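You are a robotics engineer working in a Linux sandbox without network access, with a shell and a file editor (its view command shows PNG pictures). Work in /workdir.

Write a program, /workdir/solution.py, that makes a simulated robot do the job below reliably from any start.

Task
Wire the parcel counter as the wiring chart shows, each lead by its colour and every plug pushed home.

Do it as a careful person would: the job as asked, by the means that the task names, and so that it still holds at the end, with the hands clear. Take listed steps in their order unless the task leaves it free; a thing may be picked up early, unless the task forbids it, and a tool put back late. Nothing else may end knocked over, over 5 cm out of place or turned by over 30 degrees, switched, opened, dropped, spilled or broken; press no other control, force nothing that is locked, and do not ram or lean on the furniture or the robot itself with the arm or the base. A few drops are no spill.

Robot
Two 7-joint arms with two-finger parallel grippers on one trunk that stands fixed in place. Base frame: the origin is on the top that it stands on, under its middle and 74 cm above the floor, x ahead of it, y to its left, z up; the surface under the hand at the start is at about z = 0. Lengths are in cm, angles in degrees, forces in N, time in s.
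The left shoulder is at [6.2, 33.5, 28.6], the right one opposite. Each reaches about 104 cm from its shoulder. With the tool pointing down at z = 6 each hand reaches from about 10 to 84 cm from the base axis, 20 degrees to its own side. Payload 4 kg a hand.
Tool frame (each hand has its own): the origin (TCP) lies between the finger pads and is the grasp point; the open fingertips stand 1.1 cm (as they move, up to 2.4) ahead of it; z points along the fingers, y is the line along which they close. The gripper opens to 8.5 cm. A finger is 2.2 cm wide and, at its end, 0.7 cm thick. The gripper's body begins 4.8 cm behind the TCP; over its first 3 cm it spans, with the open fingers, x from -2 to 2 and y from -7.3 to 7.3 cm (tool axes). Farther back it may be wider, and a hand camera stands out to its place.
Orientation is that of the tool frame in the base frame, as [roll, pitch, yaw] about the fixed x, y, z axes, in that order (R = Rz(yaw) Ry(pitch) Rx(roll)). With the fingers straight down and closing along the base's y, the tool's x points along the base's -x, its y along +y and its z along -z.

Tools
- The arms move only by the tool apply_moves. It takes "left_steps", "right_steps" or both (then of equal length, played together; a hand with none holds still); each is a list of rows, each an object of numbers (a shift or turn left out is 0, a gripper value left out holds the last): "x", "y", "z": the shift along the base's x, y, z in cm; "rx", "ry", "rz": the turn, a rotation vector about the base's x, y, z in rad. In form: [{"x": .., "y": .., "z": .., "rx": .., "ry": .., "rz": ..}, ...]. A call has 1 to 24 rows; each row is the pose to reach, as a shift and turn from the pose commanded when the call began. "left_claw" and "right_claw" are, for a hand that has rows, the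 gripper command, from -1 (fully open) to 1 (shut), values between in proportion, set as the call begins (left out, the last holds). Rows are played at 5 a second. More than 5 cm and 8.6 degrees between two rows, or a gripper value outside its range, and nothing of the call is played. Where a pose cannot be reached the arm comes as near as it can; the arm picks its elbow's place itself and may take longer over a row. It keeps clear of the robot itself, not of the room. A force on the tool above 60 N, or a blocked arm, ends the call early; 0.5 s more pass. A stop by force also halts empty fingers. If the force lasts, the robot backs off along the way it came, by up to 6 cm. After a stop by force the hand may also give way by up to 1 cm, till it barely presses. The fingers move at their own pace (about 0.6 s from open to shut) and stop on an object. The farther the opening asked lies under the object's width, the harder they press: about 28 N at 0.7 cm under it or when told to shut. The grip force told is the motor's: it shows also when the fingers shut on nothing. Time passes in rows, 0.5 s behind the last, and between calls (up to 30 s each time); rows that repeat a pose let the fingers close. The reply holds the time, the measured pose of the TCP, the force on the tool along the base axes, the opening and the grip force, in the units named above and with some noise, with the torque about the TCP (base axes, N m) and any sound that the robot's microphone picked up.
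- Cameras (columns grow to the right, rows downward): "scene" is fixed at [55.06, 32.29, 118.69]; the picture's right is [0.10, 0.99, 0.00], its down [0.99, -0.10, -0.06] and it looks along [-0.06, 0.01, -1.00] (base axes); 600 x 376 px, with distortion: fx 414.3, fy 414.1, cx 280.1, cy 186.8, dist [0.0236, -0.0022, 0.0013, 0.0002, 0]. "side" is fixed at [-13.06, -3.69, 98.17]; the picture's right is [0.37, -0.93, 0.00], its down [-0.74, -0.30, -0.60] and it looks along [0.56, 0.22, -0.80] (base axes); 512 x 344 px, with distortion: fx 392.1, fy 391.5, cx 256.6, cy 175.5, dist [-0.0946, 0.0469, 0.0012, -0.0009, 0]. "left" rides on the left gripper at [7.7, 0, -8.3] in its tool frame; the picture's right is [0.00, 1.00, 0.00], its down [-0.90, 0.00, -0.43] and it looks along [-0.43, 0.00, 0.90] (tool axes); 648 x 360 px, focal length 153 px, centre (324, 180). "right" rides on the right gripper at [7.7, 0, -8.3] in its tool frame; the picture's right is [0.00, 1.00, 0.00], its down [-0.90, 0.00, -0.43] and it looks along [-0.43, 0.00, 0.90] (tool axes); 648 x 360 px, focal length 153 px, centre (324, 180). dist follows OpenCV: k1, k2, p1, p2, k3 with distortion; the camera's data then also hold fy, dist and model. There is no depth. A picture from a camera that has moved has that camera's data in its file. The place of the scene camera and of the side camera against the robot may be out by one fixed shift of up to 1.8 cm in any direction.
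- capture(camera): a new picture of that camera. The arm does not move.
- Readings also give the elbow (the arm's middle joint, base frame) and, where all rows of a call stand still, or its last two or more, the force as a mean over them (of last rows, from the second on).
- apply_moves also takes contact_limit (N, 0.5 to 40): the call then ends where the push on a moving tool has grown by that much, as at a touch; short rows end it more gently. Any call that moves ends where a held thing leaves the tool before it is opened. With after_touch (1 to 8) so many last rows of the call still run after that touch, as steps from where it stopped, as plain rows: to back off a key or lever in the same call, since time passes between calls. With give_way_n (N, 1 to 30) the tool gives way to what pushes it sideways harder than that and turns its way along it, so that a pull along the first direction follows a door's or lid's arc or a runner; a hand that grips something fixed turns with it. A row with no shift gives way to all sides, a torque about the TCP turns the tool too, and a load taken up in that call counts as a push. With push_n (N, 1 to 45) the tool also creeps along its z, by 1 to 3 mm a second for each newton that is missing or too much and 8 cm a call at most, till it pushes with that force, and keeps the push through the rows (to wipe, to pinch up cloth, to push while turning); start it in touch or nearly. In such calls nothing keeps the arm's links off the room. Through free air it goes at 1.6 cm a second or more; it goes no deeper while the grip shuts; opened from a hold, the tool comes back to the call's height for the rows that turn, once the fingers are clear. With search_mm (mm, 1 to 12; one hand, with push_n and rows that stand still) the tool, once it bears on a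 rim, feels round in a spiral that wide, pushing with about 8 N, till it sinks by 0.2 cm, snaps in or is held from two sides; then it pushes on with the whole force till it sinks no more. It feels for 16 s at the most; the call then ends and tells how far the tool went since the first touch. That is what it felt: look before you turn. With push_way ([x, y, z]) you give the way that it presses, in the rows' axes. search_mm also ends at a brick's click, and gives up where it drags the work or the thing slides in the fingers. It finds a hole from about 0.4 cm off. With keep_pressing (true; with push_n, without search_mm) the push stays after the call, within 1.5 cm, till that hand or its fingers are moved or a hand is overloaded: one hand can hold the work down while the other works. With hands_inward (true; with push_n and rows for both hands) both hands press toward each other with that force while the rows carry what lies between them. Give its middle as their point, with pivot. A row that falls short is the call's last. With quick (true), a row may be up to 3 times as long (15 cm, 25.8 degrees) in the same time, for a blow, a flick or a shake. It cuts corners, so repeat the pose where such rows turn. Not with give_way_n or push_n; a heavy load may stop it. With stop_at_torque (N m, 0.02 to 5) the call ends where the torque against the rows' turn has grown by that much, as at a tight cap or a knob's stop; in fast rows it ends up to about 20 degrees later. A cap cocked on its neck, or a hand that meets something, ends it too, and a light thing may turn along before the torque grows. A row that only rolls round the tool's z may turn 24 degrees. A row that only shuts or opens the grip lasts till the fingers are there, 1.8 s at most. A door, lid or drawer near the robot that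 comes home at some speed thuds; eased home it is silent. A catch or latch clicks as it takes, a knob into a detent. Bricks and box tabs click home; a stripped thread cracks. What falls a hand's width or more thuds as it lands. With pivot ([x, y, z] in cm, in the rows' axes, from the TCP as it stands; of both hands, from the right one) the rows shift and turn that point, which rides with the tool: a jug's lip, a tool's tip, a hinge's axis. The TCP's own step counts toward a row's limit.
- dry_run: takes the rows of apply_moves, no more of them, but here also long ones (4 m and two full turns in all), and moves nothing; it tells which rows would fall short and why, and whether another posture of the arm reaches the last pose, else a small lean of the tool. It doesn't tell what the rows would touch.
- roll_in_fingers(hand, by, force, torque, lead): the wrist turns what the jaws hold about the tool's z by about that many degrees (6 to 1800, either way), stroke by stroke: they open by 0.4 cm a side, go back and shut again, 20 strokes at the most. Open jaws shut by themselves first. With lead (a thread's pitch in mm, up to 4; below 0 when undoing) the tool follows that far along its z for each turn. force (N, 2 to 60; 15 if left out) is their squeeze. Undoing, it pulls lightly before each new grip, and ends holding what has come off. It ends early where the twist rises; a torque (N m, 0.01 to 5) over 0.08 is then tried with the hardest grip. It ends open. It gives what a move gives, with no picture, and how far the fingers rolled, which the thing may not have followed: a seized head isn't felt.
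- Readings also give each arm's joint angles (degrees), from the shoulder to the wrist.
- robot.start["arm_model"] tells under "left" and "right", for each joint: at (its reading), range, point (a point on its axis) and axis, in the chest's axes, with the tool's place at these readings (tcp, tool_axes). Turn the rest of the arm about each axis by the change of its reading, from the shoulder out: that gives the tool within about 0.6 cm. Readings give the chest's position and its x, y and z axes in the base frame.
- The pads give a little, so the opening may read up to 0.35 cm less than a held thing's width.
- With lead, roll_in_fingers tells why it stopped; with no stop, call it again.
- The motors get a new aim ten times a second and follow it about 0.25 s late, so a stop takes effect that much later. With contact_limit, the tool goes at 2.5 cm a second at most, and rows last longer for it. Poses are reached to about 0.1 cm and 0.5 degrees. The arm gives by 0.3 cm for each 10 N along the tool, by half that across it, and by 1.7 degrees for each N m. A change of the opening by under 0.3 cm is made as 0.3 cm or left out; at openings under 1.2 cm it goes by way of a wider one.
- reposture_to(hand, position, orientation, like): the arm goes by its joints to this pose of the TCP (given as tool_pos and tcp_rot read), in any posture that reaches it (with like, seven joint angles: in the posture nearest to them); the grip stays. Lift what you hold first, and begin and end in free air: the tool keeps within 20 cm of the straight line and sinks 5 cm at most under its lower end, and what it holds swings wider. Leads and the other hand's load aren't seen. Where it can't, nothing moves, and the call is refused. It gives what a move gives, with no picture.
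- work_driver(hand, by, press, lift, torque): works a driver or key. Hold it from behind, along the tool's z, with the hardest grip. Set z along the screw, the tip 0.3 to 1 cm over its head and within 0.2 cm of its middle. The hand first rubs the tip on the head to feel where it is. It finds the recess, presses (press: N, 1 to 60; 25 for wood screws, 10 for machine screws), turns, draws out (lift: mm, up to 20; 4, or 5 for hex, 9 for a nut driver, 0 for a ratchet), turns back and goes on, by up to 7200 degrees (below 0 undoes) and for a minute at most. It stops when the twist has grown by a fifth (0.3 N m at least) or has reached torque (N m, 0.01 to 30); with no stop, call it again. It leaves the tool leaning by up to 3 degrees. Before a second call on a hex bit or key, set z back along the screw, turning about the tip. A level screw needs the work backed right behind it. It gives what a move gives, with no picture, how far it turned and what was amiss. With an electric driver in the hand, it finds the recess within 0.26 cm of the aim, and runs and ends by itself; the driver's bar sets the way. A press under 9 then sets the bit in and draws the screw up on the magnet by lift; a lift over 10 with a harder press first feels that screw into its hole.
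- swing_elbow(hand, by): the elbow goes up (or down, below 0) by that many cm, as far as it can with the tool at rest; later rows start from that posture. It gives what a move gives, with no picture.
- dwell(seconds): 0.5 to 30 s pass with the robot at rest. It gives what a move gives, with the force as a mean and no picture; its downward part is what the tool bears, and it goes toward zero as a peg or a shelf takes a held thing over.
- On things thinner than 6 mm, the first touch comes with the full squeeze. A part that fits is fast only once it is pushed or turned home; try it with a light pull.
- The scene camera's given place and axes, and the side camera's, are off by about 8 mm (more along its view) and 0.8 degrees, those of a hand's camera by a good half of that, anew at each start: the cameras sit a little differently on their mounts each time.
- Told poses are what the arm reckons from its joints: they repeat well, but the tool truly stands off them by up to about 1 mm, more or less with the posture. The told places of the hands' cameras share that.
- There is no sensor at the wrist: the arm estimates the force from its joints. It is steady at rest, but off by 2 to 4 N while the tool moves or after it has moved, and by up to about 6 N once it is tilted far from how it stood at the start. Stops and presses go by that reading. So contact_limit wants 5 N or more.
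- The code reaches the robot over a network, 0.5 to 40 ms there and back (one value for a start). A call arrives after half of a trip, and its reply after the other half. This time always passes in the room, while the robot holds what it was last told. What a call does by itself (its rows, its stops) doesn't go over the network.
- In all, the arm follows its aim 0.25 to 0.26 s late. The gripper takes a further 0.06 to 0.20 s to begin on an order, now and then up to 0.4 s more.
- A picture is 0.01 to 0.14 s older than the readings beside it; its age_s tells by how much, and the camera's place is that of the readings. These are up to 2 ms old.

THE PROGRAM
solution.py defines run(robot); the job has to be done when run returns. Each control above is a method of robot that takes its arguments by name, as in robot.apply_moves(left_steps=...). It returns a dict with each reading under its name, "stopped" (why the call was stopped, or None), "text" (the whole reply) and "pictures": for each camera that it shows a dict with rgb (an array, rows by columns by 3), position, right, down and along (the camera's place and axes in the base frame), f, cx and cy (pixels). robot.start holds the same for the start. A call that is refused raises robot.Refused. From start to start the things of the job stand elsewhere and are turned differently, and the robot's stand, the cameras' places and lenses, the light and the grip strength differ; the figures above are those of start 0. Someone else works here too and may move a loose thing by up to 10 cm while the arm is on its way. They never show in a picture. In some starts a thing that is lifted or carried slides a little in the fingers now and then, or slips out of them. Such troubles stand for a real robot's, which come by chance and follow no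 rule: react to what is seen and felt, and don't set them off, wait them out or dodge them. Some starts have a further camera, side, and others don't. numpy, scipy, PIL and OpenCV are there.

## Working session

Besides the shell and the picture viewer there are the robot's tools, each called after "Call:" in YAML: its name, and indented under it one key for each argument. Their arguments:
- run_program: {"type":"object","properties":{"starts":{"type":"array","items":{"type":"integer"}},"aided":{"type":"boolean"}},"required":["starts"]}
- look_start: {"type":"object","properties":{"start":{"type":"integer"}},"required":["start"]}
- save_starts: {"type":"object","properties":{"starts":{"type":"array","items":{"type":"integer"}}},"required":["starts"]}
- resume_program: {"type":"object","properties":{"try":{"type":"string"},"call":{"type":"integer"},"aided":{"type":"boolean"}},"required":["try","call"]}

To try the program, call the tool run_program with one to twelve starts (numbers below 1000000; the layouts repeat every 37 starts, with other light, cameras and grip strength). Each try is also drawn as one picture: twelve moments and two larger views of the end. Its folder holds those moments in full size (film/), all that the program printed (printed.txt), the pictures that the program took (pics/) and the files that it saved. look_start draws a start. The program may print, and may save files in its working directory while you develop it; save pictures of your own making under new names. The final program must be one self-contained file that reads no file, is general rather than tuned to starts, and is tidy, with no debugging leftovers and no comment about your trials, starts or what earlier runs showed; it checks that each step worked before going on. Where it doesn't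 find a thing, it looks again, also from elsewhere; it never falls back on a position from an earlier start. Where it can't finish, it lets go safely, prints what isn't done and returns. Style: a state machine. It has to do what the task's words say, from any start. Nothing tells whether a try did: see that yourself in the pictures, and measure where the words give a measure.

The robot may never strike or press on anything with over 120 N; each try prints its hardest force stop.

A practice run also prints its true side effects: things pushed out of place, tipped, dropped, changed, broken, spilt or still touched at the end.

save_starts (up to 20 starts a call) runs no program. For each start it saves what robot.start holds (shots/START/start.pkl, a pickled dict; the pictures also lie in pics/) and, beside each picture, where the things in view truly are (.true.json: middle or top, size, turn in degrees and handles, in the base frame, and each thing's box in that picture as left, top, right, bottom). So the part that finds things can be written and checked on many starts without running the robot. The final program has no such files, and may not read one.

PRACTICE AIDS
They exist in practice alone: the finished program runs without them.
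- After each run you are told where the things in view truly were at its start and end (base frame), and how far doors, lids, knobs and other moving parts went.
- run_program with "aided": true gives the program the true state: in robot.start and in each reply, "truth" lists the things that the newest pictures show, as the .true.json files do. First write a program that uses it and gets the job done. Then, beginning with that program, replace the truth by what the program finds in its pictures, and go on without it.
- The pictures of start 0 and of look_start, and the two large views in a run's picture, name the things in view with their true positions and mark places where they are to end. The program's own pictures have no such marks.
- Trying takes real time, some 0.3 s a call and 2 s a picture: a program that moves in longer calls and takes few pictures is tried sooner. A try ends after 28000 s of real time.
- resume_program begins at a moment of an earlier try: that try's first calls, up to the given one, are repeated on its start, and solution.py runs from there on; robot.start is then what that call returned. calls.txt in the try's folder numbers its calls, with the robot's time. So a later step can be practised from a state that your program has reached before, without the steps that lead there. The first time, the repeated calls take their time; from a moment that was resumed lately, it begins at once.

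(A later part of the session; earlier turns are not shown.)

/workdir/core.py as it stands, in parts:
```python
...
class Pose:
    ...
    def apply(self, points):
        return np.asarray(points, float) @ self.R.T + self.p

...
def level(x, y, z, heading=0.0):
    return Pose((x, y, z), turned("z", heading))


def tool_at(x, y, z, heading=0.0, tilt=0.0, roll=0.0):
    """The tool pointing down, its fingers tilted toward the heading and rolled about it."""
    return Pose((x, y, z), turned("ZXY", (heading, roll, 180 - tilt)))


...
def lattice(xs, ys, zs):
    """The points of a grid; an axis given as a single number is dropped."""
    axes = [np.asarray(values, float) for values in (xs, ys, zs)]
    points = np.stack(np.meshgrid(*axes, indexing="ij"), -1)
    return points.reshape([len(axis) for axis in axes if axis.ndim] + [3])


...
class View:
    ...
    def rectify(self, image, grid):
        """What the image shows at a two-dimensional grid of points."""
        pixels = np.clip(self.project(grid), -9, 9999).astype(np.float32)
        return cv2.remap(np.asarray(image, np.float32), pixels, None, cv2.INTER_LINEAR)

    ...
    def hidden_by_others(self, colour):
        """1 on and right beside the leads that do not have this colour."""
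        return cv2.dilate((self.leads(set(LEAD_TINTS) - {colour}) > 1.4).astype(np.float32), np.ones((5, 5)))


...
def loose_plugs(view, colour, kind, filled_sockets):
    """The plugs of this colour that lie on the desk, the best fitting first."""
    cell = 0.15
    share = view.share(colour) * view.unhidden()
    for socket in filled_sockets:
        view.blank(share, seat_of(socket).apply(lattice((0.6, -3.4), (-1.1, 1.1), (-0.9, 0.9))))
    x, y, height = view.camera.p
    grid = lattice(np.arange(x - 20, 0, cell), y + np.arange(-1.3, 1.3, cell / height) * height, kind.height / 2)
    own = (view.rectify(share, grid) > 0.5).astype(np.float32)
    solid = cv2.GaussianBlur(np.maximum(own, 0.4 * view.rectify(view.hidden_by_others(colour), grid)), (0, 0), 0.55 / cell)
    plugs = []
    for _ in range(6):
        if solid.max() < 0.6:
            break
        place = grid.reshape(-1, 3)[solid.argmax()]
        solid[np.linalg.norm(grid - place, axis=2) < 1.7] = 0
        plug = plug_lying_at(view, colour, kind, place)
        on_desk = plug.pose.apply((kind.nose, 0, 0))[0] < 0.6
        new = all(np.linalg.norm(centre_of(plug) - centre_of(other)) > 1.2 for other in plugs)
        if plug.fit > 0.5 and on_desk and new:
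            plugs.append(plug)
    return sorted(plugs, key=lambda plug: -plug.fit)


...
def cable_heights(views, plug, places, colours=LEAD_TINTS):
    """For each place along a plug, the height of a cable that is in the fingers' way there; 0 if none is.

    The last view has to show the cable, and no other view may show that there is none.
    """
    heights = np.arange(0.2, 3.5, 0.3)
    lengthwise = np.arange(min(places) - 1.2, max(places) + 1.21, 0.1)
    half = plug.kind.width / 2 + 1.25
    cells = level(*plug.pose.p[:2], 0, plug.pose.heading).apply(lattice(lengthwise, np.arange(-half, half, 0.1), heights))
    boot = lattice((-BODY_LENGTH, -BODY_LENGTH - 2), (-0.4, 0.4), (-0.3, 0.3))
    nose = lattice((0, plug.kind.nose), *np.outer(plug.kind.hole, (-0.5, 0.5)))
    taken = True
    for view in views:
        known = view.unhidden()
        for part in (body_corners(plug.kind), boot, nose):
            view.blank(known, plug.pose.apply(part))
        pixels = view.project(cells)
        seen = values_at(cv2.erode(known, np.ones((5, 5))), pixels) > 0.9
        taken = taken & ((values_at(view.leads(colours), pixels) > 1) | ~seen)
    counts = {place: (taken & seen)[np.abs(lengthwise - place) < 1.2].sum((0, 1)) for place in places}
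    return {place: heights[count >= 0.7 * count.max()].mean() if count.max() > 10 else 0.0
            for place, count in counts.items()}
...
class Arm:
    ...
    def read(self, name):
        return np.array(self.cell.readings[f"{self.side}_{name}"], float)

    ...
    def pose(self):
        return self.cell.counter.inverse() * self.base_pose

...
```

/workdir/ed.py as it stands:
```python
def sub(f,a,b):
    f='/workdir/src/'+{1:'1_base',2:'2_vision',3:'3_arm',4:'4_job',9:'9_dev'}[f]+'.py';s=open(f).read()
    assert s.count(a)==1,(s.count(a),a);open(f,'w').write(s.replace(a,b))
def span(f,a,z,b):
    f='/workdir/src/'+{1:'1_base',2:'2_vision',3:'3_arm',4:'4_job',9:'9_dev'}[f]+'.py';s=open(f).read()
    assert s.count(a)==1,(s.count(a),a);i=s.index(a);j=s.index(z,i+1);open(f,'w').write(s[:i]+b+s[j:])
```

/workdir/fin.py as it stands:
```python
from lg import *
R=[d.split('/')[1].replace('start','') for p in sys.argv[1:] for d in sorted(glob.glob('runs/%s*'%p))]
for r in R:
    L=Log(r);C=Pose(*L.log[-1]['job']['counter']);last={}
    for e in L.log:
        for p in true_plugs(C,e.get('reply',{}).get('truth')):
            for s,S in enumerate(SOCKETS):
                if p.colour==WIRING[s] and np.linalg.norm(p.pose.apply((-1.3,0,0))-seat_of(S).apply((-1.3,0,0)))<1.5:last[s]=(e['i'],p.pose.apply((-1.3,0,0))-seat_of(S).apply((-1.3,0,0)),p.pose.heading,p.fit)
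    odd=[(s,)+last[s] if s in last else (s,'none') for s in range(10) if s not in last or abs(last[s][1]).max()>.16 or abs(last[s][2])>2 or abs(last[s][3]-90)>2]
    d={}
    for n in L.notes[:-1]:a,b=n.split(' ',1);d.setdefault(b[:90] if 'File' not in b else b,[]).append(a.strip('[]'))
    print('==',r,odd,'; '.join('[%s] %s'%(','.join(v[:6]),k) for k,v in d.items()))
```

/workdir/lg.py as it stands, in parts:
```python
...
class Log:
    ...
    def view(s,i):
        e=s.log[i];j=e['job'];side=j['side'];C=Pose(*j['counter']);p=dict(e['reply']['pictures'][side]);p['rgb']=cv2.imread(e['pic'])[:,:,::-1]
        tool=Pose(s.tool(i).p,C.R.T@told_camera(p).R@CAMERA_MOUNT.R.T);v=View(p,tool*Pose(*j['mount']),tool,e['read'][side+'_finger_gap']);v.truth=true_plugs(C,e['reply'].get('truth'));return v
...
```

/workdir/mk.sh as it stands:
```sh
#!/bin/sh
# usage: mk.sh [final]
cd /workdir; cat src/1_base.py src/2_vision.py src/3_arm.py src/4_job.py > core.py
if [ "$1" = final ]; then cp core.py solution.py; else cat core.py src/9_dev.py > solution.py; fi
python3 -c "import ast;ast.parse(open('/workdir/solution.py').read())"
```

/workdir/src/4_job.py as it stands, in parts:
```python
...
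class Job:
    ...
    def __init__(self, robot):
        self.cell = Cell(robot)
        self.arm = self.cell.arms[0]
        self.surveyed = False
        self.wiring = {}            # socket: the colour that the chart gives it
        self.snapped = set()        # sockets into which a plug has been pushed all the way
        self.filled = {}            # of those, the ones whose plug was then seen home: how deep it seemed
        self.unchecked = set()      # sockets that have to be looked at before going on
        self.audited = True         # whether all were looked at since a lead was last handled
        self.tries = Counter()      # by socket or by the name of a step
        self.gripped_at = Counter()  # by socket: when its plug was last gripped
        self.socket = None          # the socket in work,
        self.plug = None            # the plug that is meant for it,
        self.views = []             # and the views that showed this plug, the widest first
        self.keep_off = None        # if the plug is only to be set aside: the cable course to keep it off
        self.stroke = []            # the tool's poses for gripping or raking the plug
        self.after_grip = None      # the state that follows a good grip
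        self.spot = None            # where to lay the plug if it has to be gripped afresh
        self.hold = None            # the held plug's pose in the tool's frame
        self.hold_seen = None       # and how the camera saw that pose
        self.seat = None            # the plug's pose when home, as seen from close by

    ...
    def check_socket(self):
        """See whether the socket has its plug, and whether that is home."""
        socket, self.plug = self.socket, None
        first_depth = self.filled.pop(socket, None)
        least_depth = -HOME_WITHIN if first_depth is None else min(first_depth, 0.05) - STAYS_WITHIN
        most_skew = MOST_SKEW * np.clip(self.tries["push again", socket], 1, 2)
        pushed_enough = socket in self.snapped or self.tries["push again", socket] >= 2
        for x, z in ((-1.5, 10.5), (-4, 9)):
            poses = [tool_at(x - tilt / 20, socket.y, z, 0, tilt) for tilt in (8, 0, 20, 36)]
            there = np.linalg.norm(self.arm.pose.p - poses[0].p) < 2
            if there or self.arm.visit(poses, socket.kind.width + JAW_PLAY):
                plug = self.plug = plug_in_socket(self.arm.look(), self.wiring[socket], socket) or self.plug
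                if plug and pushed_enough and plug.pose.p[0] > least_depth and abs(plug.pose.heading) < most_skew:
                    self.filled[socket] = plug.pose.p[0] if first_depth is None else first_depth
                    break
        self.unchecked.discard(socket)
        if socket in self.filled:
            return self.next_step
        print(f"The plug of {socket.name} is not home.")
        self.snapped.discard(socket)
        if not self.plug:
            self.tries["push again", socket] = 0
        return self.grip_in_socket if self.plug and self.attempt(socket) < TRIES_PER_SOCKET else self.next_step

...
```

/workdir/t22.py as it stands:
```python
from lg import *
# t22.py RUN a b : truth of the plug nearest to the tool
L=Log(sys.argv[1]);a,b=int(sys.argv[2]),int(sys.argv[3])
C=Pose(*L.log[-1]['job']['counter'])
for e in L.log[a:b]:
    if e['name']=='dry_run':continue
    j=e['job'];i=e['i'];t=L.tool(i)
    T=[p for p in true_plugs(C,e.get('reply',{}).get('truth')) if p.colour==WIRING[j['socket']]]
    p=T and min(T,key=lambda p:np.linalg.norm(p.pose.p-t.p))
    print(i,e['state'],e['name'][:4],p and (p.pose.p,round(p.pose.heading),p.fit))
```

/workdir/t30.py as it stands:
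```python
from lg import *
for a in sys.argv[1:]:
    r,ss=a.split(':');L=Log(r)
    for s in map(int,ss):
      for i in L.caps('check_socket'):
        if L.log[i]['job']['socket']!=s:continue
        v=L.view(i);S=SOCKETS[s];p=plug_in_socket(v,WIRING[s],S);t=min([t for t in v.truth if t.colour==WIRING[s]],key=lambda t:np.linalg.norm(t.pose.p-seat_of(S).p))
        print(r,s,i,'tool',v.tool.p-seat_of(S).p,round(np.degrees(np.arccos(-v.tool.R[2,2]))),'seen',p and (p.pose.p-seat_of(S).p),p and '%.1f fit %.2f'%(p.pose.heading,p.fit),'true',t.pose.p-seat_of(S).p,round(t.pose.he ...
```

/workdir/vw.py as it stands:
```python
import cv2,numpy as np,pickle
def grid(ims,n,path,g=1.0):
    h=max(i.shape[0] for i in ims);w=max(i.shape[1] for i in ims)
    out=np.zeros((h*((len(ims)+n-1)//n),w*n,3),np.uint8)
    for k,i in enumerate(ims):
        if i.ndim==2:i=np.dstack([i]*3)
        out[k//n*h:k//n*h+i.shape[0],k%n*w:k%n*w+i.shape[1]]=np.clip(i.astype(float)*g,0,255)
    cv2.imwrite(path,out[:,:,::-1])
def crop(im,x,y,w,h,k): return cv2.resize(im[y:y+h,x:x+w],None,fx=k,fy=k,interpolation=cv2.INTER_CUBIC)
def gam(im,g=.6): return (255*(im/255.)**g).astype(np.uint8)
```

View /workdir/v/a.png

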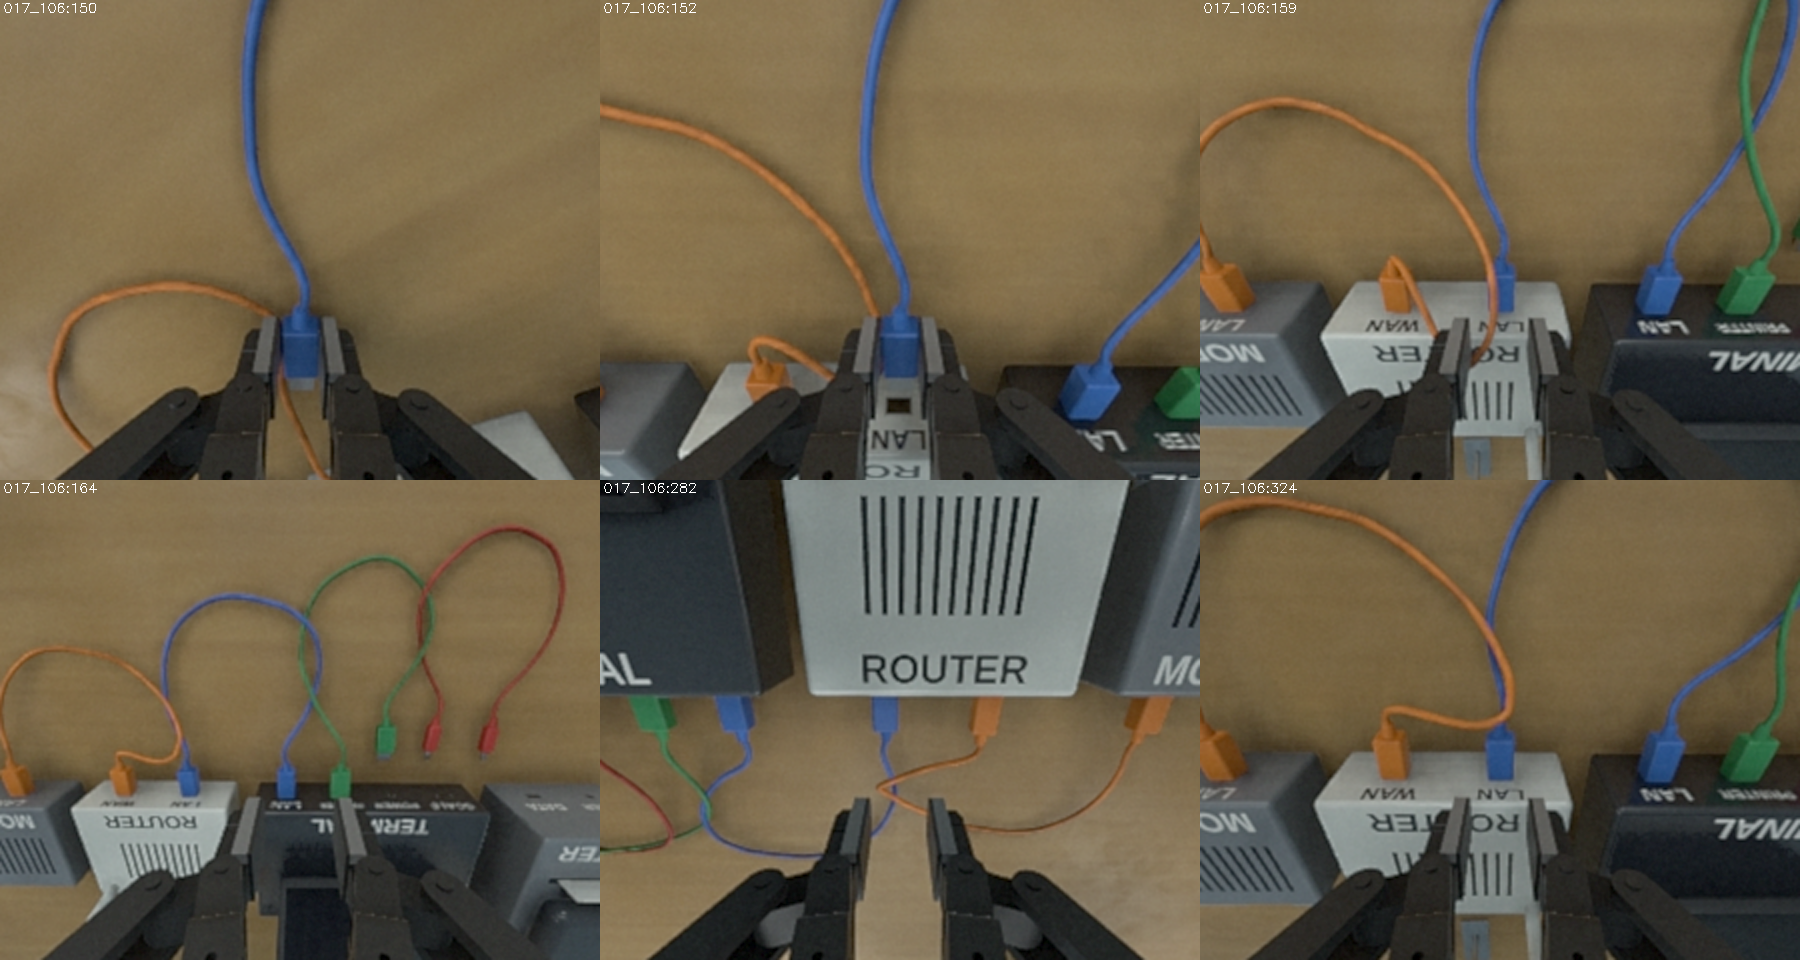

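```bash
cd /workdir && python3 - <<'E'
from ed import *
sub(4,"""        for x, z in ((-1.5, 10.5), (-4, 9)):
            poses = [tool_at(x - tilt / 20, socket.y, z, 0, tilt) for tilt in (8, 0, 20, 36)]
            there = np.linalg.norm(self.arm.pose.p - poses[0].p) < 2
""","""        for x, z, near_enough in ((-1.5, 10.5, 2), (-4, 9, 0)):
            poses = [tool_at(x - tilt / 20, socket.y, z, 0, tilt) for tilt in (8, 0, 20, 36)]
            there = np.linalg.norm(self.arm.pose.p - poses[0].p) < near_enough
""")
sub(2,"""    solid = cv2.GaussianBlur(np.maximum(own, 0.4 * view.rectify(view.hidden_by_others(colour), grid)), (0, 0), 0.55 / cell)
""","""    hidden = view.rectify(view.hidden_by_others(colour), grid)
    solid = cv2.GaussianBlur(np.maximum(own, 0.4 * hidden), (0, 0), 0.55 / cell)
""")
sub(2,"""    cells = level(*plug.pose.p[:2], 0, plug.pose.heading).apply(lattice(lengthwise, np.arange(-half, half, 0.1), heights))
""","""    on_desk = level(*plug.pose.p[:2], 0, plug.pose.heading)
    cells = on_desk.apply(lattice(lengthwise, np.arange(-half, half, 0.1), heights))
""")
s=open('src/4_job.py').read().replace("self.gripped_at = Counter()  # by","self.gripped = Counter()    # by").replace("self.gripped_at","self.gripped");open('src/4_job.py','w').write(s)
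E
./mk.sh; awk 'length>120{print FILENAME": "FNR": "length}' src/[1-4]*.py; python3 -m pyflakes core.py 2>&1 | head; python3 - <<'E'
import re,ast
s=open('/workdir/core.py').read();t=ast.parse(s)
names=[n.name for n in ast.walk(t) if isinstance(n,(ast.FunctionDef,ast.ClassDef))]+[x.id for n in t.body if isinstance(n,ast.Assign) for x in n.targets]
print([n for n in names if len(re.findall(r'\b%s\b'%n,s))<2])
E
timeout 500 python3 mock.py 5 30 | cut -c1-200
```

```text
python3.13: No module named pyflakes
['__mul__']
5 [ 41. -19.] 0 {'dry': 83, 'move': 161, 'rep': 43, 'pic': 85} t382 cpu12 R:calibr o0 e1.00* | R:survey o2 e1.00* | R:survey o2 e0.90* | R:survey o0 e1.00* | sv6 | R:inspec8 o0 e1.00* | R:go_ove8 o3 e
30 [58. 28.] -44 {'dry': 92, 'move': 182, 'pic': 86, 'rep': 12} t348 cpu8 L:survey o1 e0.93* | L:survey o0 e1.00* | sv6 | L:go_ove9 o6 e0.70* | L:go_ove8 o6 e0.94 | L:go_ove4 o0 e1.00* | L:go_ove6 o5 
```

Call:
run_program:
  starts: [104,106,109,92,0,5,23,34]
  aided: true

```text
start 104: the program ran to its end; ended at 456 s after 359 calls; force stops 0; side effects: none; picture: runs/019_start104/film.png
truly, at the start (base frame, cm): yellow lead middle [66.4, 68.8, 0.3]; yellow plug middle [71.2, 59.1, 0.6], turned -169.0 degrees; yellow plug middle [65.7, 58.0, 0.6], turned -169.0 degrees; red lead middle [51.3, 52.2, 0.3]; red plug middle [61.1, 47.6, 0.7], turned -130.0 degrees; red plug middle [57.6, 43.3, 0.7], turned -130.0 degrees; green lead middle [44.2, 41.3, 0.3]; green plug middle [50.4, 32.5, 0.6], turned -160.0 degrees; green plug middle [45.2, 30.5, 0.6], turned -160.0 degrees; blue lead middle [31.5, 27.8, 0.3]; blue plug middle [40.5, 21.9, 0.7], turned -133.0 degrees; blue plug middle [36.7, 17.8, 0.7], turned -133.0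 degrees; orange lead middle [18.5, 26.7, 0.3]; orange plug middle [28.3, 21.7, 0.7], turned -132.0 degrees; orange plug middle [24.5, 17.5, 0.7], turned -132.0 degrees
truly, at the end (base frame, cm): yellow lead middle [64.2, 49.2, 1.5]; yellow plug middle [79.3, 50.8, 3.0], turned -135.0 degrees; yellow plug middle [62.9, 34.4, 3.0], turned -135.0 degrees; red lead middle [59.1, 44.6, 1.2]; red plug middle [73.2, 44.6, 3.0], turned -135.0 degrees; red plug middle [59.2, 30.7, 2.9], turned -135.0 degrees; green lead middle [55.4, 41.0, 1.4]; green plug middle [69.2, 40.7, 3.0], turned -135.0 degrees; green plug middle [55.6, 27.1, 3.0], turned -135.0 degrees; blue lead middle [42.9, 26.8, 1.4]; blue plug middle [45.3, 16.5, 3.0], turned -135.0 degrees; blue plug middle [52.0, 23.2, 3.0], turned -135.0 degrees; orange lead middle [29.5, 15.6, 1.3]; orange plug middle [40.8, 12.0, 3.0], turned -135.0 degrees; orange plug middle [33.5, 4.7, 3.0], turned -135.0 degrees
3 notes; [359] Every plug is home. (467 s real)

start 106: the program ran to its end; ended at 503 s after 401 calls; force stops 0; side effects: none; picture: runs/019_start106/film.png
truly, at the start (base frame, cm): yellow lead middle [68.6, 69.2, 0.3]; yellow plug middle [73.4, 59.5, 0.6], turned -169.0 degrees; yellow plug middle [67.9, 58.4, 0.6], turned -169.0 degrees; red lead middle [54.0, 45.7, 0.4]; red plug middle [63.3, 40.1, 0.7], turned -136.0 degrees; red plug middle [59.2, 36.2, 0.7], turned -138.0 degrees; green lead middle [46.2, 37.9, 0.4]; green plug middle [56.1, 32.9, 0.6], turned -131.0 degrees; green plug middle [51.9, 28.9, 0.6], turned -132.0 degrees; blue lead middle [36.6, 31.7, 0.4]; blue plug middle [41.0, 21.7, 0.7], turned -171.0 degrees; blue plug middle [35.5,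 20.7, 0.7], turned -172.0 degrees; orange lead middle [15.3, 9.9, 0.3]; orange plug middle [26.3, 9.8, 0.7], turned -106.0 degrees; orange plug middle [24.8, 4.4, 0.7], turned -105.0 degrees
truly, at the end (base frame, cm): yellow lead middle [64.3, 49.1, 1.3]; yellow plug middle [79.3, 50.8, 3.0], turned -135.0 degrees; yellow plug middle [62.9, 34.4, 3.0], turned -135.0 degrees; red lead middle [57.9, 43.0, 1.4]; red plug middle [73.1, 44.6, 3.1], turned -135.0 degrees; red plug middle [59.2, 30.7, 3.0], turned -135.0 degrees; green lead middle [55.6, 40.9, 1.2]; green plug middle [69.2, 40.7, 3.0], turned -135.0 degrees; green plug middle [55.5, 27.1, 3.0], turned -135.0 degrees; blue lead middle [43.9, 29.0, 1.4]; blue plug middle [52.0, 23.3, 3.0], turned -136.0 degrees; blue plug middle [45.3, 16.5, 3.0], turned -135.0 degrees; orange lead middle [34.6, 17.5, 2.1]; orange plug middle [40.7, 12.0, 2.9], turned -135.0 degrees; orange plug middle [33.5, 4.7, 3.0], turned -135.0 degrees
8 notes; [401] Every plug is home. (579 s real)

start 109: the program ran to its end; ended at 523 s after 460 calls; force stops 0; side effects: none; picture: runs/019_start109/film.png
truly, at the start (base frame, cm): yellow lead middle [70.0, 61.1, 0.3]; yellow plug middle [75.9, 52.0, 0.6], turned -162.0 degrees; yellow plug middle [70.5, 50.3, 0.6], turned -162.0 degrees; red lead middle [47.7, 46.8, 0.3]; red plug middle [58.2, 44.5, 0.7], turned -116.0 degrees; red plug middle [55.8, 39.6, 0.7], turned -121.0 degrees; green lead middle [40.4, 38.3, 0.4]; green plug middle [51.3, 35.3, 0.6], turned -118.0 degrees; green plug middle [47.8, 30.9, 0.6], turned -120.0 degrees; blue lead middle [34.6, 26.3, 0.3]; blue plug middle [42.4, 18.3, 0.7], turned -148.0 degrees; blue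 plug middle [37.5, 15.8, 0.7], turned -151.0 degrees; orange lead middle [21.5, 13.3, 0.3]; orange plug middle [32.5, 13.6, 0.7], turned -104.0 degrees; orange plug middle [31.2, 8.1, 0.7], turned -104.0 degrees
truly, at the end (base frame, cm): yellow lead middle [64.1, 48.1, 3.8]; yellow plug middle [79.3, 50.8, 3.0], turned -135.0 degrees; yellow plug middle [62.9, 34.4, 3.0], turned -135.0 degrees; red lead middle [60.1, 42.9, 2.2]; red plug middle [73.2, 44.6, 3.0], turned -135.0 degrees; red plug middle [59.2, 30.7, 3.0], turned 45.0 degrees; green lead middle [57.0, 41.1, 3.2]; green plug middle [69.2, 40.7, 3.0], turned -135.0 degrees; green plug middle [55.6, 27.1, 3.0], turned -135.0 degrees; blue lead middle [41.4, 27.6, 1.3]; blue plug middle [52.0, 23.2, 3.0], turned -135.0 degrees; blue plug middle [45.3, 16.5, 3.0], turned -135.0 degrees; orange lead middle [29.4, 15.6, 1.2]; orange plug middle [40.7, 12.0, 2.9], turned -135.0 degrees; orange plug middle [33.5, 4.7, 3.0], turned -135.0 degrees
8 notes; [460] Every plug is home. (655 s real)

start 92: the program ran to its end; ended at 492 s after 434 calls; force stops 0; side effects: none; picture: runs/019_start92/film.png
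truly, at the start (base frame, cm): yellow lead middle [54.5, 51.6, 0.4]; yellow plug middle [59.8, 42.1, 0.6], turned -166.0 degrees; yellow plug middle [54.4, 40.7, 0.6], turned -166.0 degrees; red lead middle [51.5, 43.0, 0.3]; red plug middle [59.2, 35.3, 0.7], turned -150.0 degrees; red plug middle [54.3, 32.5, 0.7], turned -150.0 degrees; green lead middle [35.2, 31.0, 0.3]; green plug middle [45.4, 27.3, 0.6], turned -125.0 degrees; green plug middle [42.2, 22.7, 0.6], turned -125.0 degrees; blue lead middle [16.5, 14.3, 0.3]; blue plug middle [27.4, 15.0, 0.7], turned -101.0 degrees; blue plug middle [26.4, 9.5, 0.7], turned -101.0 degrees; orange lead middle [9.2, 12.4, 0.4]; orange plug middle [15.6, 3.4, 0.7], turned -160.0 degrees; orange plug middle [10.4, 1.5, 0.7], turned -160.0 degrees
truly, at the end (base frame, cm): yellow lead middle [50.1, 35.1, 1.4]; yellow plug middle [65.2, 36.7, 3.0], turned -135.0 degrees; yellow plug middle [48.8, 20.3, 3.0], turned -135.0 degrees; red lead middle [44.9, 30.5, 1.4]; red plug middle [59.0, 30.5, 3.1], turned -135.0 degrees; red plug middle [45.1, 16.6, 3.0], turned -135.0 degrees; green lead middle [41.2, 26.7, 1.2]; green plug middle [55.0, 26.6, 3.0], turned -135.0 degrees; green plug middle [41.4, 12.9, 3.0], turned -135.0 degrees; blue lead middle [26.8, 13.0, 1.3]; blue plug middle [37.9, 9.1, 3.0], turned -135.0 degrees; blue plug middle [31.2, 2.4, 3.0], turned -135.0 degrees; orange lead middle [15.7, 1.9, 1.3]; orange plug middle [26.6, -2.2, 3.0], turned -135.0 degrees; orange plug middle [19.3, -9.4, 3.0], turned -135.0 degrees
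5 notes; [434] Every plug is home. (547 s real)

start 0: the program ran to its end; ended at 373 s after 324 calls; force stops 0; side effects: none; picture: runs/019_start0/film.png
truly, at the start (base frame, cm): yellow lead middle [58.1, 58.8, 0.4]; yellow plug middle [68.2, 54.6, 0.6], turned -125.0 degrees; yellow plug middle [64.7, 50.2, 0.6], turned -128.0 degrees; red lead middle [51.8, 51.6, 0.3]; red plug middle [60.2, 44.7, 0.7], turned -146.0 degrees; red plug middle [55.6, 41.4, 0.7], turned -145.0 degrees; green lead middle [40.8, 39.3, 0.4]; green plug middle [49.9, 33.6, 0.6], turned -134.0 degrees; green plug middle [46.0, 29.7, 0.6], turned -135.0 degrees; blue lead middle [34.2, 36.6, 0.3]; blue plug middle [40.0, 27.2, 0.7], turned -162.0 degrees; blue plug middle [34.7, 25.7, 0.7], turned -163.0 degrees; orange lead middle [19.0, 18.0, 0.3]; orange plug middle [24.3, 8.4, 0.7], turned -166.0 degrees; orange plug middle [18.9, 7.0, 0.7], turned -165.0 degrees
truly, at the end (base frame, cm): yellow lead middle [60.9, 45.9, 1.4]; yellow plug middle [75.8, 47.3, 3.0], turned -135.0 degrees; yellow plug middle [59.4, 30.9, 3.0], turned -135.0 degrees; red lead middle [55.8, 41.2, 1.2]; red plug middle [69.6, 41.1, 3.0], turned -135.0 degrees; red plug middle [55.7, 27.2, 3.0], turned -135.0 degrees; green lead middle [50.8, 35.9, 1.6]; green plug middle [65.7, 37.2, 3.0], turned -135.0 degrees; green plug middle [52.0, 23.5, 3.0], turned -135.0 degrees; blue lead middle [38.8, 24.6, 1.4]; blue plug middle [48.5, 19.7, 3.0], turned -135.0 degrees; blue plug middle [41.8, 13.0, 3.0], turned -135.0 degrees; orange lead middle [26.3, 12.5, 1.3]; orange plug middle [37.2, 8.5, 3.0], turned -135.0 degrees; orange plug middle [30.0, 1.2, 3.0], turned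 -135.0 degrees
2 notes; [324] Every plug is home. (408 s real)

start 5: the program ran to its end; ended at 480 s after 385 calls; force stops 0; side effects: none; picture: runs/019_start5/film.png
truly, at the start (base frame, cm): yellow lead middle [23.2, 22.5, 0.3]; yellow plug middle [34.1, 21.8, 0.6], turned -109.0 degrees; yellow plug middle [32.2, 16.5, 0.6], turned -109.0 degrees; red lead middle [21.8, -0.9, 0.3]; red plug middle [31.7, 3.3, 0.7], turned -81.0 degrees; red plug middle [32.6, -2.2, 0.7], turned -82.0 degrees; green lead middle [20.1, -13.6, 0.3]; green plug middle [30.4, -9.9, 0.6], turned -85.0 degrees; green plug middle [30.8, -15.5, 0.6], turned -86.0 degrees; blue lead middle [22.5, -37.7, 0.3]; blue plug middle [30.9, -30.8, 0.7], turned -64.0 degrees; blue plug middle [33.5, -35.7, 0.7], turned -66.0 degrees; orange lead middle [22.7, -50.5, 0.3]; orange plug middle [31.1, -43.1, 0.7], turned -61.0 degrees; orange plug middle [33.5, -48.2, 0.7], turned -64.0 degrees
truly, at the end (base frame, cm): yellow lead middle [30.7, 0.2, 1.4]; yellow plug middle [40.1, 12.0, 3.0], turned -90.0 degrees; yellow plug middle [40.2, -11.2, 3.0], turned -90.0 degrees; red lead middle [30.2, -6.7, 1.3]; red plug middle [40.2, 3.3, 3.0], turned -90.0 degrees; red plug middle [40.2, -16.4, 3.0], turned -90.0 degrees; green lead middle [30.3, -12.1, 1.2]; green plug middle [40.1, -2.3, 3.0], turned -90.0 degrees; green plug middle [40.1, -21.6, 3.0], turned -90.0 degrees; blue lead middle [29.8, -31.8, 1.3]; blue plug middle [40.4, -26.8, 3.0], turned -90.0 degrees; blue plug middle [40.4, -36.3, 3.0], turned -90.0 degrees; orange lead middle [29.8, -47.7, 1.3]; orange plug middle [40.4, -42.7, 3.0], turned -90.0 degrees; orange plug middle [40.4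, -53.0, 3.0], turned -90.0 degrees
1 notes; [385] Every plug is home. (464 s real)

start 23: the program ran to its end; ended at 412 s after 330 calls; force stops 0; side effects: none; picture: runs/019_start23/film.png
truly, at the start (base frame, cm): yellow lead middle [80.1, 71.9, 0.3]; yellow plug middle [86.5, 63.2, 0.6], turned -159.0 degrees; yellow plug middle [81.3, 61.2, 0.6], turned -159.0 degrees; red lead middle [68.5, 57.9, 0.3]; red plug middle [76.6, 50.7, 0.7], turned -147.0 degrees; red plug middle [71.9, 47.6, 0.7], turned -146.0 degrees; green lead middle [52.1, 50.0, 0.3]; green plug middle [61.6, 44.8, 0.6], turned -133.0 degrees; green plug middle [57.7, 40.8, 0.6], turned -133.0 degrees; blue lead middle [42.3, 34.5, 0.3]; blue plug middle [48.4, 25.4, 0.7], turned -161.0 degrees; blue plug middle [43.1, 23.6, 0.7], turned -161.0 degrees; orange lead middle [21.2, 18.1, 0.3]; orange plug middle [32.2, 18.6, 0.7], turned -102.0 degrees; orange plug middle [31.0, 13.2, 0.7], turned -102.0 degrees
truly, at the end (base frame, cm): yellow lead middle [67.8, 52.7, 1.5]; yellow plug middle [82.8, 54.3, 3.1], turned -135.0 degrees; yellow plug middle [66.5, 38.0, 3.0], turned -135.0 degrees; red lead middle [62.8, 48.3, 1.3]; red plug middle [76.7, 48.2, 3.0], turned -135.0 degrees; red plug middle [62.8, 34.3, 3.0], turned -135.0 degrees; green lead middle [58.7, 44.3, 1.3]; green plug middle [72.7, 44.2, 3.0], turned -135.0 degrees; green plug middle [59.1, 30.6, 3.0], turned -135.0 degrees; blue lead middle [44.9, 31.1, 1.3]; blue plug middle [55.6, 26.8, 3.0], turned -135.0 degrees; blue plug middle [48.8, 20.1, 3.0], turned -135.0 degrees; orange lead middle [33.0, 19.2, 1.3]; orange plug middle [44.3, 15.5, 3.0], turned -135.0 degrees;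 orange plug middle [37.0, 8.3, 3.0], turned -135.0 degrees
4 notes; [330] Every plug is home. (443 s real)

start 34: the program ran to its end; ended at 427 s after 375 calls; force stops 0; side effects: none; picture: runs/019_start34/film.png
truly, at the start (base frame, cm): yellow lead middle [19.7, 36.2, 0.3]; yellow plug middle [30.1, 39.2, 0.6], turned -89.0 degrees; yellow plug middle [30.2, 33.6, 0.6], turned -89.0 degrees; red lead middle [21.3, 19.4, 0.4]; red plug middle [31.2, 23.9, 0.7], turned -80.0 degrees; red plug middle [32.1, 18.4, 0.7], turned -81.0 degrees; green lead middle [25.9, 13.5, 0.3]; green plug middle [36.4, 10.8, 0.6], turned -119.0 degrees; green plug middle [33.6, 5.9, 0.6], turned -119.0 degrees; blue lead middle [16.5, -17.6, 0.4]; blue plug middle [25.1, -11.1, 0.7], turned -64.0 degrees; blue plug middle [27.6, -16.1, 0.7], turned -66.0 degrees; orange lead middle [17.6, -24.6, 0.4]; orange plug middle [28.6, -23.7, 0.7], turned -100.0 degrees; orange plug middle [27.5, -29.2, 0.7], turned -101.0 degrees
truly, at the end (base frame, cm): yellow lead middle [30.6, 20.3, 1.4]; yellow plug middle [40.2, 32.0, 3.0], turned -90.0 degrees; yellow plug middle [40.1, 8.8, 3.0], turned -91.0 degrees; red lead middle [30.3, 13.6, 1.3]; red plug middle [40.2, 23.3, 3.0], turned -90.0 degrees; red plug middle [40.2, 3.6, 3.0], turned -90.0 degrees; green lead middle [30.3, 8.1, 1.2]; green plug middle [40.1, 17.7, 3.0], turned -90.0 degrees; green plug middle [40.1, -1.6, 3.0], turned -90.0 degrees; blue lead middle [30.1, -13.3, 1.3]; blue plug middle [40.4, -6.8, 3.0], turned -90.0 degrees; blue plug middle [40.4, -16.3, 3.0], turned -90.0 degrees; orange lead middle [29.9, -27.0, 1.3]; orange plug middle [40.4, -22.7, 3.0], turned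 -90.0 degrees; orange plug middle [40.4, -33.0, 3.0], turned -90.0 degrees
5 notes; [375] Every plug is home. (488 s real)
```

```bash
cd /workdir && python3 fin.py 019 | sed 's/\[(.*)\]//' | cut -c1-600
```

```text
== 019_0  [212] ~shift_plug 4 aside
== 019_104 [] [84] ~shift_plug 7 aside; [173] ~shift_plug 5 aside
== 019_106 [] [148] grip_plug: the fingers missed the blue plug; [204] The plug of router WAN is not home.; [210,224] The plug of modem LAN is not home.; [218,232] No snap at modem LAN.; [353] No snap at scale DATA.
== 019_109  [104] ~shift_plug 5 aside; [296] ~shift_plug 1 ; [319] No snap at printer POWER.; [326] The plug of printer POWER is not home.; [341] The plug of printer DATA is not home.; [392,407] ~shift_plug 2 
== 019_23 [] [239] ~rake_plug 3 ; [289] No snap at scale DATA.; [297] let_go: the left arm fell short of its goal
== 019_34 [] [60] ~shift_plug 9 ; [205] ~shift_plug 4 aside; [279] ~shift_plug 3 ; [314] ~shift_plug 0 
== 019_5 [] 
== 019_92  [71,102] ~rake_plug 9 ; [155,183] ~shift_plug 9 
```

View /workdir/runs/019_start109/film.png

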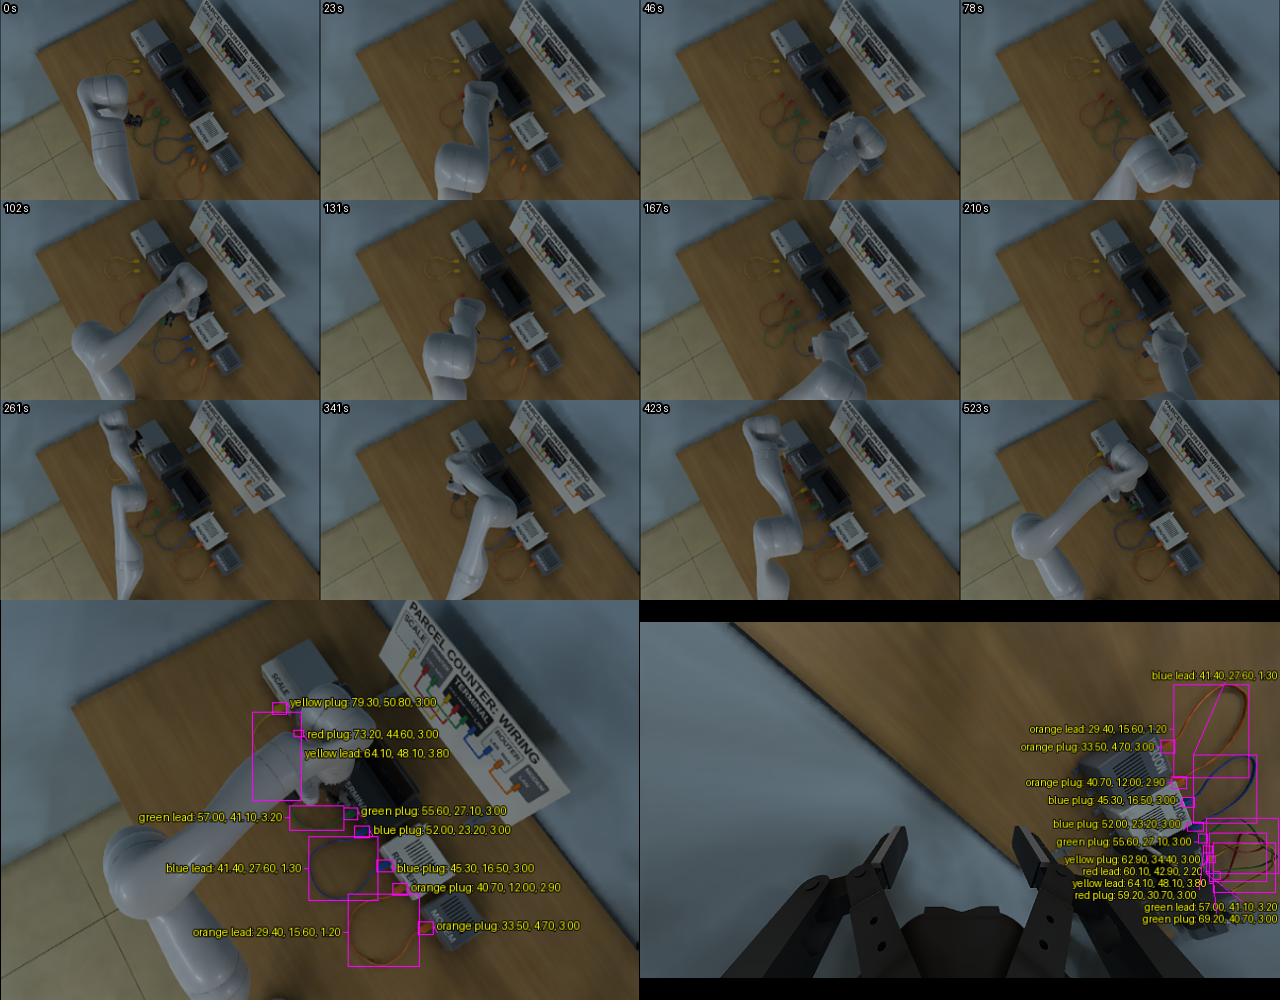

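```bash
cd /workdir && python3 lg.py 019_23 278 302 | cut -c1-200; python3 t22.py 019_23 283 298; python3 t30.py 019_106:89 | cut -c1-170; python3 lg.py 019_106 346 360 | cut -c1-200;python3 t22.py 019_106 346 360
```

```text
278 l plan_grip 0 apply {'left_steps': 9} [-19.13  12.16  28.09] h28 F [-0.  2. -2.] 2.69   
279 l plan_grip 0 repos {} [-17.93  11.63  27.98] h67 F [-1. -1. -1.] 2.69   
280 l plan_grip 0 apply {'left_steps': 10} [-8.06 32.93  6.81] h67 F [-1.  2.  1.] 2.69   
281 l grip_plug 0 apply {'left_steps': 9, 'contact_limit': 9} [-7.99 32.94  2.83] h67 F [0. 1. 1.] 2.69   
282 l grip_plug 0 apply {'left_steps': 4, 'left_claw': 1.0} [-8.02 32.92  2.78] h67 F [-1.  1.  1.] 1.79   
283 l grip_plug 0 captu {}
284 l carry_plug 0 apply {'left_steps': 17} [-5.27 30.93  4.89] h0 F [-0. -1. -1.] 1.79   
285 l aim_plug 0 captu {}
286 l aim_plug 0 apply {'left_steps': 4} [-4.28 30.97  5.13] h0 F [-1.  0. -2.] 1.79   
287 l push_plug 0 apply {'left_steps': 14, 'contact_limit': 29.83} [-3.76 31.07  5.2 ] h0 F [-5. -2. -1.] 1.79   
288 l push_plug 0 apply {'left_steps': 7, 'contact_limit': 24.86} [-3.7  31.09  5.24] h0 F [-20.  -8.   4.] 1.79   
289 l draw_back 0 apply {'left_steps': 2} [-3.68 31.07  5.24] h0 F [-2.  1. -1.] 1.79   
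290 l draw_back 0 apply {'left_steps': 8, 'contact_limit': 10} [-5.26 31.06  4.9 ] h0 F [-0. -0. -2.] 1.79   
291 l aim_plug 0 captu {}
292 l aim_plug 0 apply {'left_steps': 4} [-4.3  31.    5.12] h0 F [-0.  0. -1.] 1.79   
293 l feel_for_socket 0 apply {'left_steps': 4, 'push_n': 8, 'search_mm': 4} [-3.27 30.89  5.3 ] h1 F [-9.  3. -8.] 1.79   
294 l push_plug 0 apply {'left_steps': 6, 'contact_limit': 30.0} [-2.88 30.98  5.24] h-0 F [-19.  -1.  -5.] 1.79   ['heard: snap']
295 l let_go 0 apply {'left_steps': 4, 'left_claw': 0.36} [-1.65 31.08  7.47] h-1 F [-0. -1.  1.] 2.69   
296 l let_go 0 apply {'left_steps': 6} [-2.62 31.14 14.22] h-2 F [-1.  0. -2.] 2.69   
298 l check_socket 0 apply {'left_steps': 2, 'left_claw': 0.36} [-3.27 30.98 10.47] h-0 F [-2. -1. -1.] 2.69   
299 l check_socket 0 captu {}
300 l check_socket 0 captu {}
283 grip_plug capt (array([-6.87, 35.62,  0.6 ]), 68, 90)
284 carry_plug appl (array([-2.35, 31.  ,  2.7 ]), 1, 90)
285 aim_plug capt (array([-2.35, 31.  ,  2.7 ]), 1, 90)
286 aim_plug appl (array([-1.29, 31.07,  3.  ]), 1, 90)
287 push_plug appl (array([-0.8 , 31.14,  3.  ]), 1, 89)
288 push_plug appl (array([-0.8 , 31.14,  3.1 ]), 1, 88)
289 draw_back appl (array([-0.73, 31.07,  3.1 ]), 1, 88)
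290 draw_back appl (array([-2.28, 31.07,  2.7 ]), 1, 89)
291 aim_plug capt (array([-2.28, 31.07,  2.7 ]), 1, 89)
292 aim_plug appl (array([-1.29, 31.07,  3.  ]), 1, 89)
293 feel_for_socket appl (array([-0.37, 31.02,  3.1 ]), 2, 88)
294 push_plug appl (array([ 0.05, 30.97,  3.1 ]), 0, 88)
295 let_go appl (array([ 0.05, 30.97,  3.1 ]), 0, 88)
296 let_go appl (array([ 0.05, 30.97,  3.1 ]), 0, 88)
019_106 8 67 tool [-2.23  0.08  7.42] 8 seen [-0.02  0.01 -0.  ] -0.1 fit 0.93 true [0.07 0.1  0.  ] 0 90 [ -2.  32. -42. 119.  36.  34. 160.]
019_106 8 200 tool [-1.92  0.02  7.46] 8 seen None None true [ -0.21 -10.2    0.  ] -6 89 [  48.   26.   25.  121.  -27.   30. -138.]
019_106 8 203 tool [-4.47  0.02  6.03] 8 seen None None true [ -0.21 -10.2    0.  ] -6 89 [  46.   25.   23.  126.  -29.   26. -134.]
019_106 8 263 tool [-2.4   0.1   7.28] 10 seen [-0.07  0.01 -0.01] 0.3 fit 0.93 true [-0.    0.03 -0.1 ] 0 92 [ -6.  33. -48. 122.  44.  32. 153.]
019_106 8 391 tool [-1.86 -0.04  7.53] 8 seen [-0.06 -0.   -0.  ] 0.2 fit 0.93 true [-0.    0.03 -0.1 ] 0 92 [  29.   25.    1.  120.   -6.   28. -159.]
019_106 9 88 tool [-2.26  0.09  7.53] 7 seen [ 0.05  0.04 -0.  ] -0.1 fit 0.94 true [0.08 0.08 0.  ] 0 90 [  2.  41. -64. 121.  57.  46. 124.]
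019_106 9 206 tool [-1.9   0.05  7.53] 8 seen [-0.2  0.1 -0. ] -6.4 fit 0.97 true [-0.21  0.1   0.  ] -6 89 [  68.   25.   29.  123.  -26.   29. -155.]
019_106 9 209 tool [-4.36 -0.02  6.07] 8 seen [-0.19  0.03 -0.  ] -6.7 fit 0.99 true [-0.21  0.1   0.  ] -6 89 [  67.   24.   27.  128.  -28.   24. -152.]
019_106 9 220 tool [-2.16  0.1   7.15] 6 seen [ 0.03 -0.01 -0.  ] -0.0 fit 0.96 true [0.08 0.08 0.  ] 0 90 [  67.   26.   29.  122.  -26.   30. -155.]
019_106 9 223 tool [-4.43  0.03  6.  ] 8 seen [ 0.06 -0.02 -0.  ] 0.3 fit 0.96 true [0.08 0.08 0.  ] 0 90 [  66.   24.   26.  129.  -28.   24. -152.]
019_106 9 234 tool [-2.16  0.08  7.19] 6 seen [ 0. -0. -0.] 0.1 fit 0.94 true [0.08 0.08 0.  ] 0 90 [  68.   26.   30.  122.  -26.   31. -155.]
019_106 9 398 tool [-1.94 -0.    7.54] 8 seen [ 0.01 -0.03 -0.  ] 0.1 fit 0.96 true [0.08 0.08 0.  ] 0 90 [  88.   33.   59.  124.  -50.   40. -131.]
346 l grip_plug 0 apply {'left_steps': 4, 'left_claw': 1.0} [-11.7   30.32   2.8 ] h66 F [ 0. -0. -0.] 1.8   
347 l grip_plug 0 captu {}
348 l carry_plug 0 apply {'left_steps': 17} [-5.06 30.98  4.88] h0 F [ 0. -0. -1.] 1.8   
349 l aim_plug 0 captu {}
350 l aim_plug 0 apply {'left_steps': 4} [-4.11 31.01  5.19] h0 F [-0. -1. -1.] 1.8   
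351 l push_plug 0 apply {'left_steps': 14, 'contact_limit': 30.0} [-3.57 31.08  5.18] h0 F [-5. -2. -0.] 1.8   
352 l push_plug 0 apply {'left_steps': 7, 'contact_limit': 25.49} [-3.52 31.13  5.22] h0 F [-21. -10.   5.] 1.8   
353 l draw_back 0 apply {'left_steps': 2} [-3.52 31.1   5.21] h0 F [-2.  0. -2.] 1.8   
354 l draw_back 0 apply {'left_steps': 8, 'contact_limit': 10} [-5.07 30.97  4.94] h0 F [1. 0. 2.] 1.8   
355 l aim_plug 0 captu {}
356 l aim_plug 0 apply {'left_steps': 4} [-4.1  30.97  5.2 ] h0 F [ 1.  2. -1.] 1.8   
357 l feel_for_socket 0 apply {'left_steps': 4, 'push_n': 8, 'search_mm': 4} [-3.12 30.94  5.24] h1 F [-1. -0. -1.] 1.8 stopped in row 4 (left hand): it sank and bears again, or is held from two sides
358 l push_plug 0 apply {'left_steps': 6, 'contact_limit': 30.0} [-3.14 31.11  5.23] h-0 F [-15.  -7.   3.] 1.8   
359 l push_plug 0 apply {'left_steps': 3, 'contact_limit': 9.91} [-2.69 31.07  5.19] h-0 F [-2.  1. -2.] 1.8 stopped in row 3 (left hand): the force on the tool changed by as much as was asked; the co
346 grip_plug appl (array([-10.6 ,  32.92,   0.6 ]), 66, 90)
347 grip_plug capt (array([-10.6 ,  32.92,   0.6 ]), 66, 90)
348 carry_plug appl (array([-2.3 , 31.01,  2.7 ]), 1, 91)
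349 aim_plug capt (array([-2.3 , 31.01,  2.7 ]), 1, 91)
350 aim_plug appl (array([-1.38, 31.08,  3.  ]), 1, 91)
351 push_plug appl (array([-0.75, 31.15,  3.  ]), 1, 91)
352 push_plug appl (array([-0.82, 31.2 ,  3.  ]), 0, 90)
353 draw_back appl (array([-0.75, 31.13,  3.  ]), 0, 90)
354 draw_back appl (array([-2.3 , 30.99,  2.7 ]), 0, 91)
355 aim_plug capt (array([-2.3 , 30.99,  2.7 ]), 0, 91)
356 aim_plug appl (array([-1.38, 31.06,  3.  ]), 0, 91)
357 feel_for_socket appl (array([-0.46, 31.03,  3.  ]), 2, 90)
358 push_plug appl (array([-0.39, 31.06,  3.  ]), 0, 90)
359 push_plug appl (array([ 0.03, 31.06,  3.  ]), 0, 90)
```

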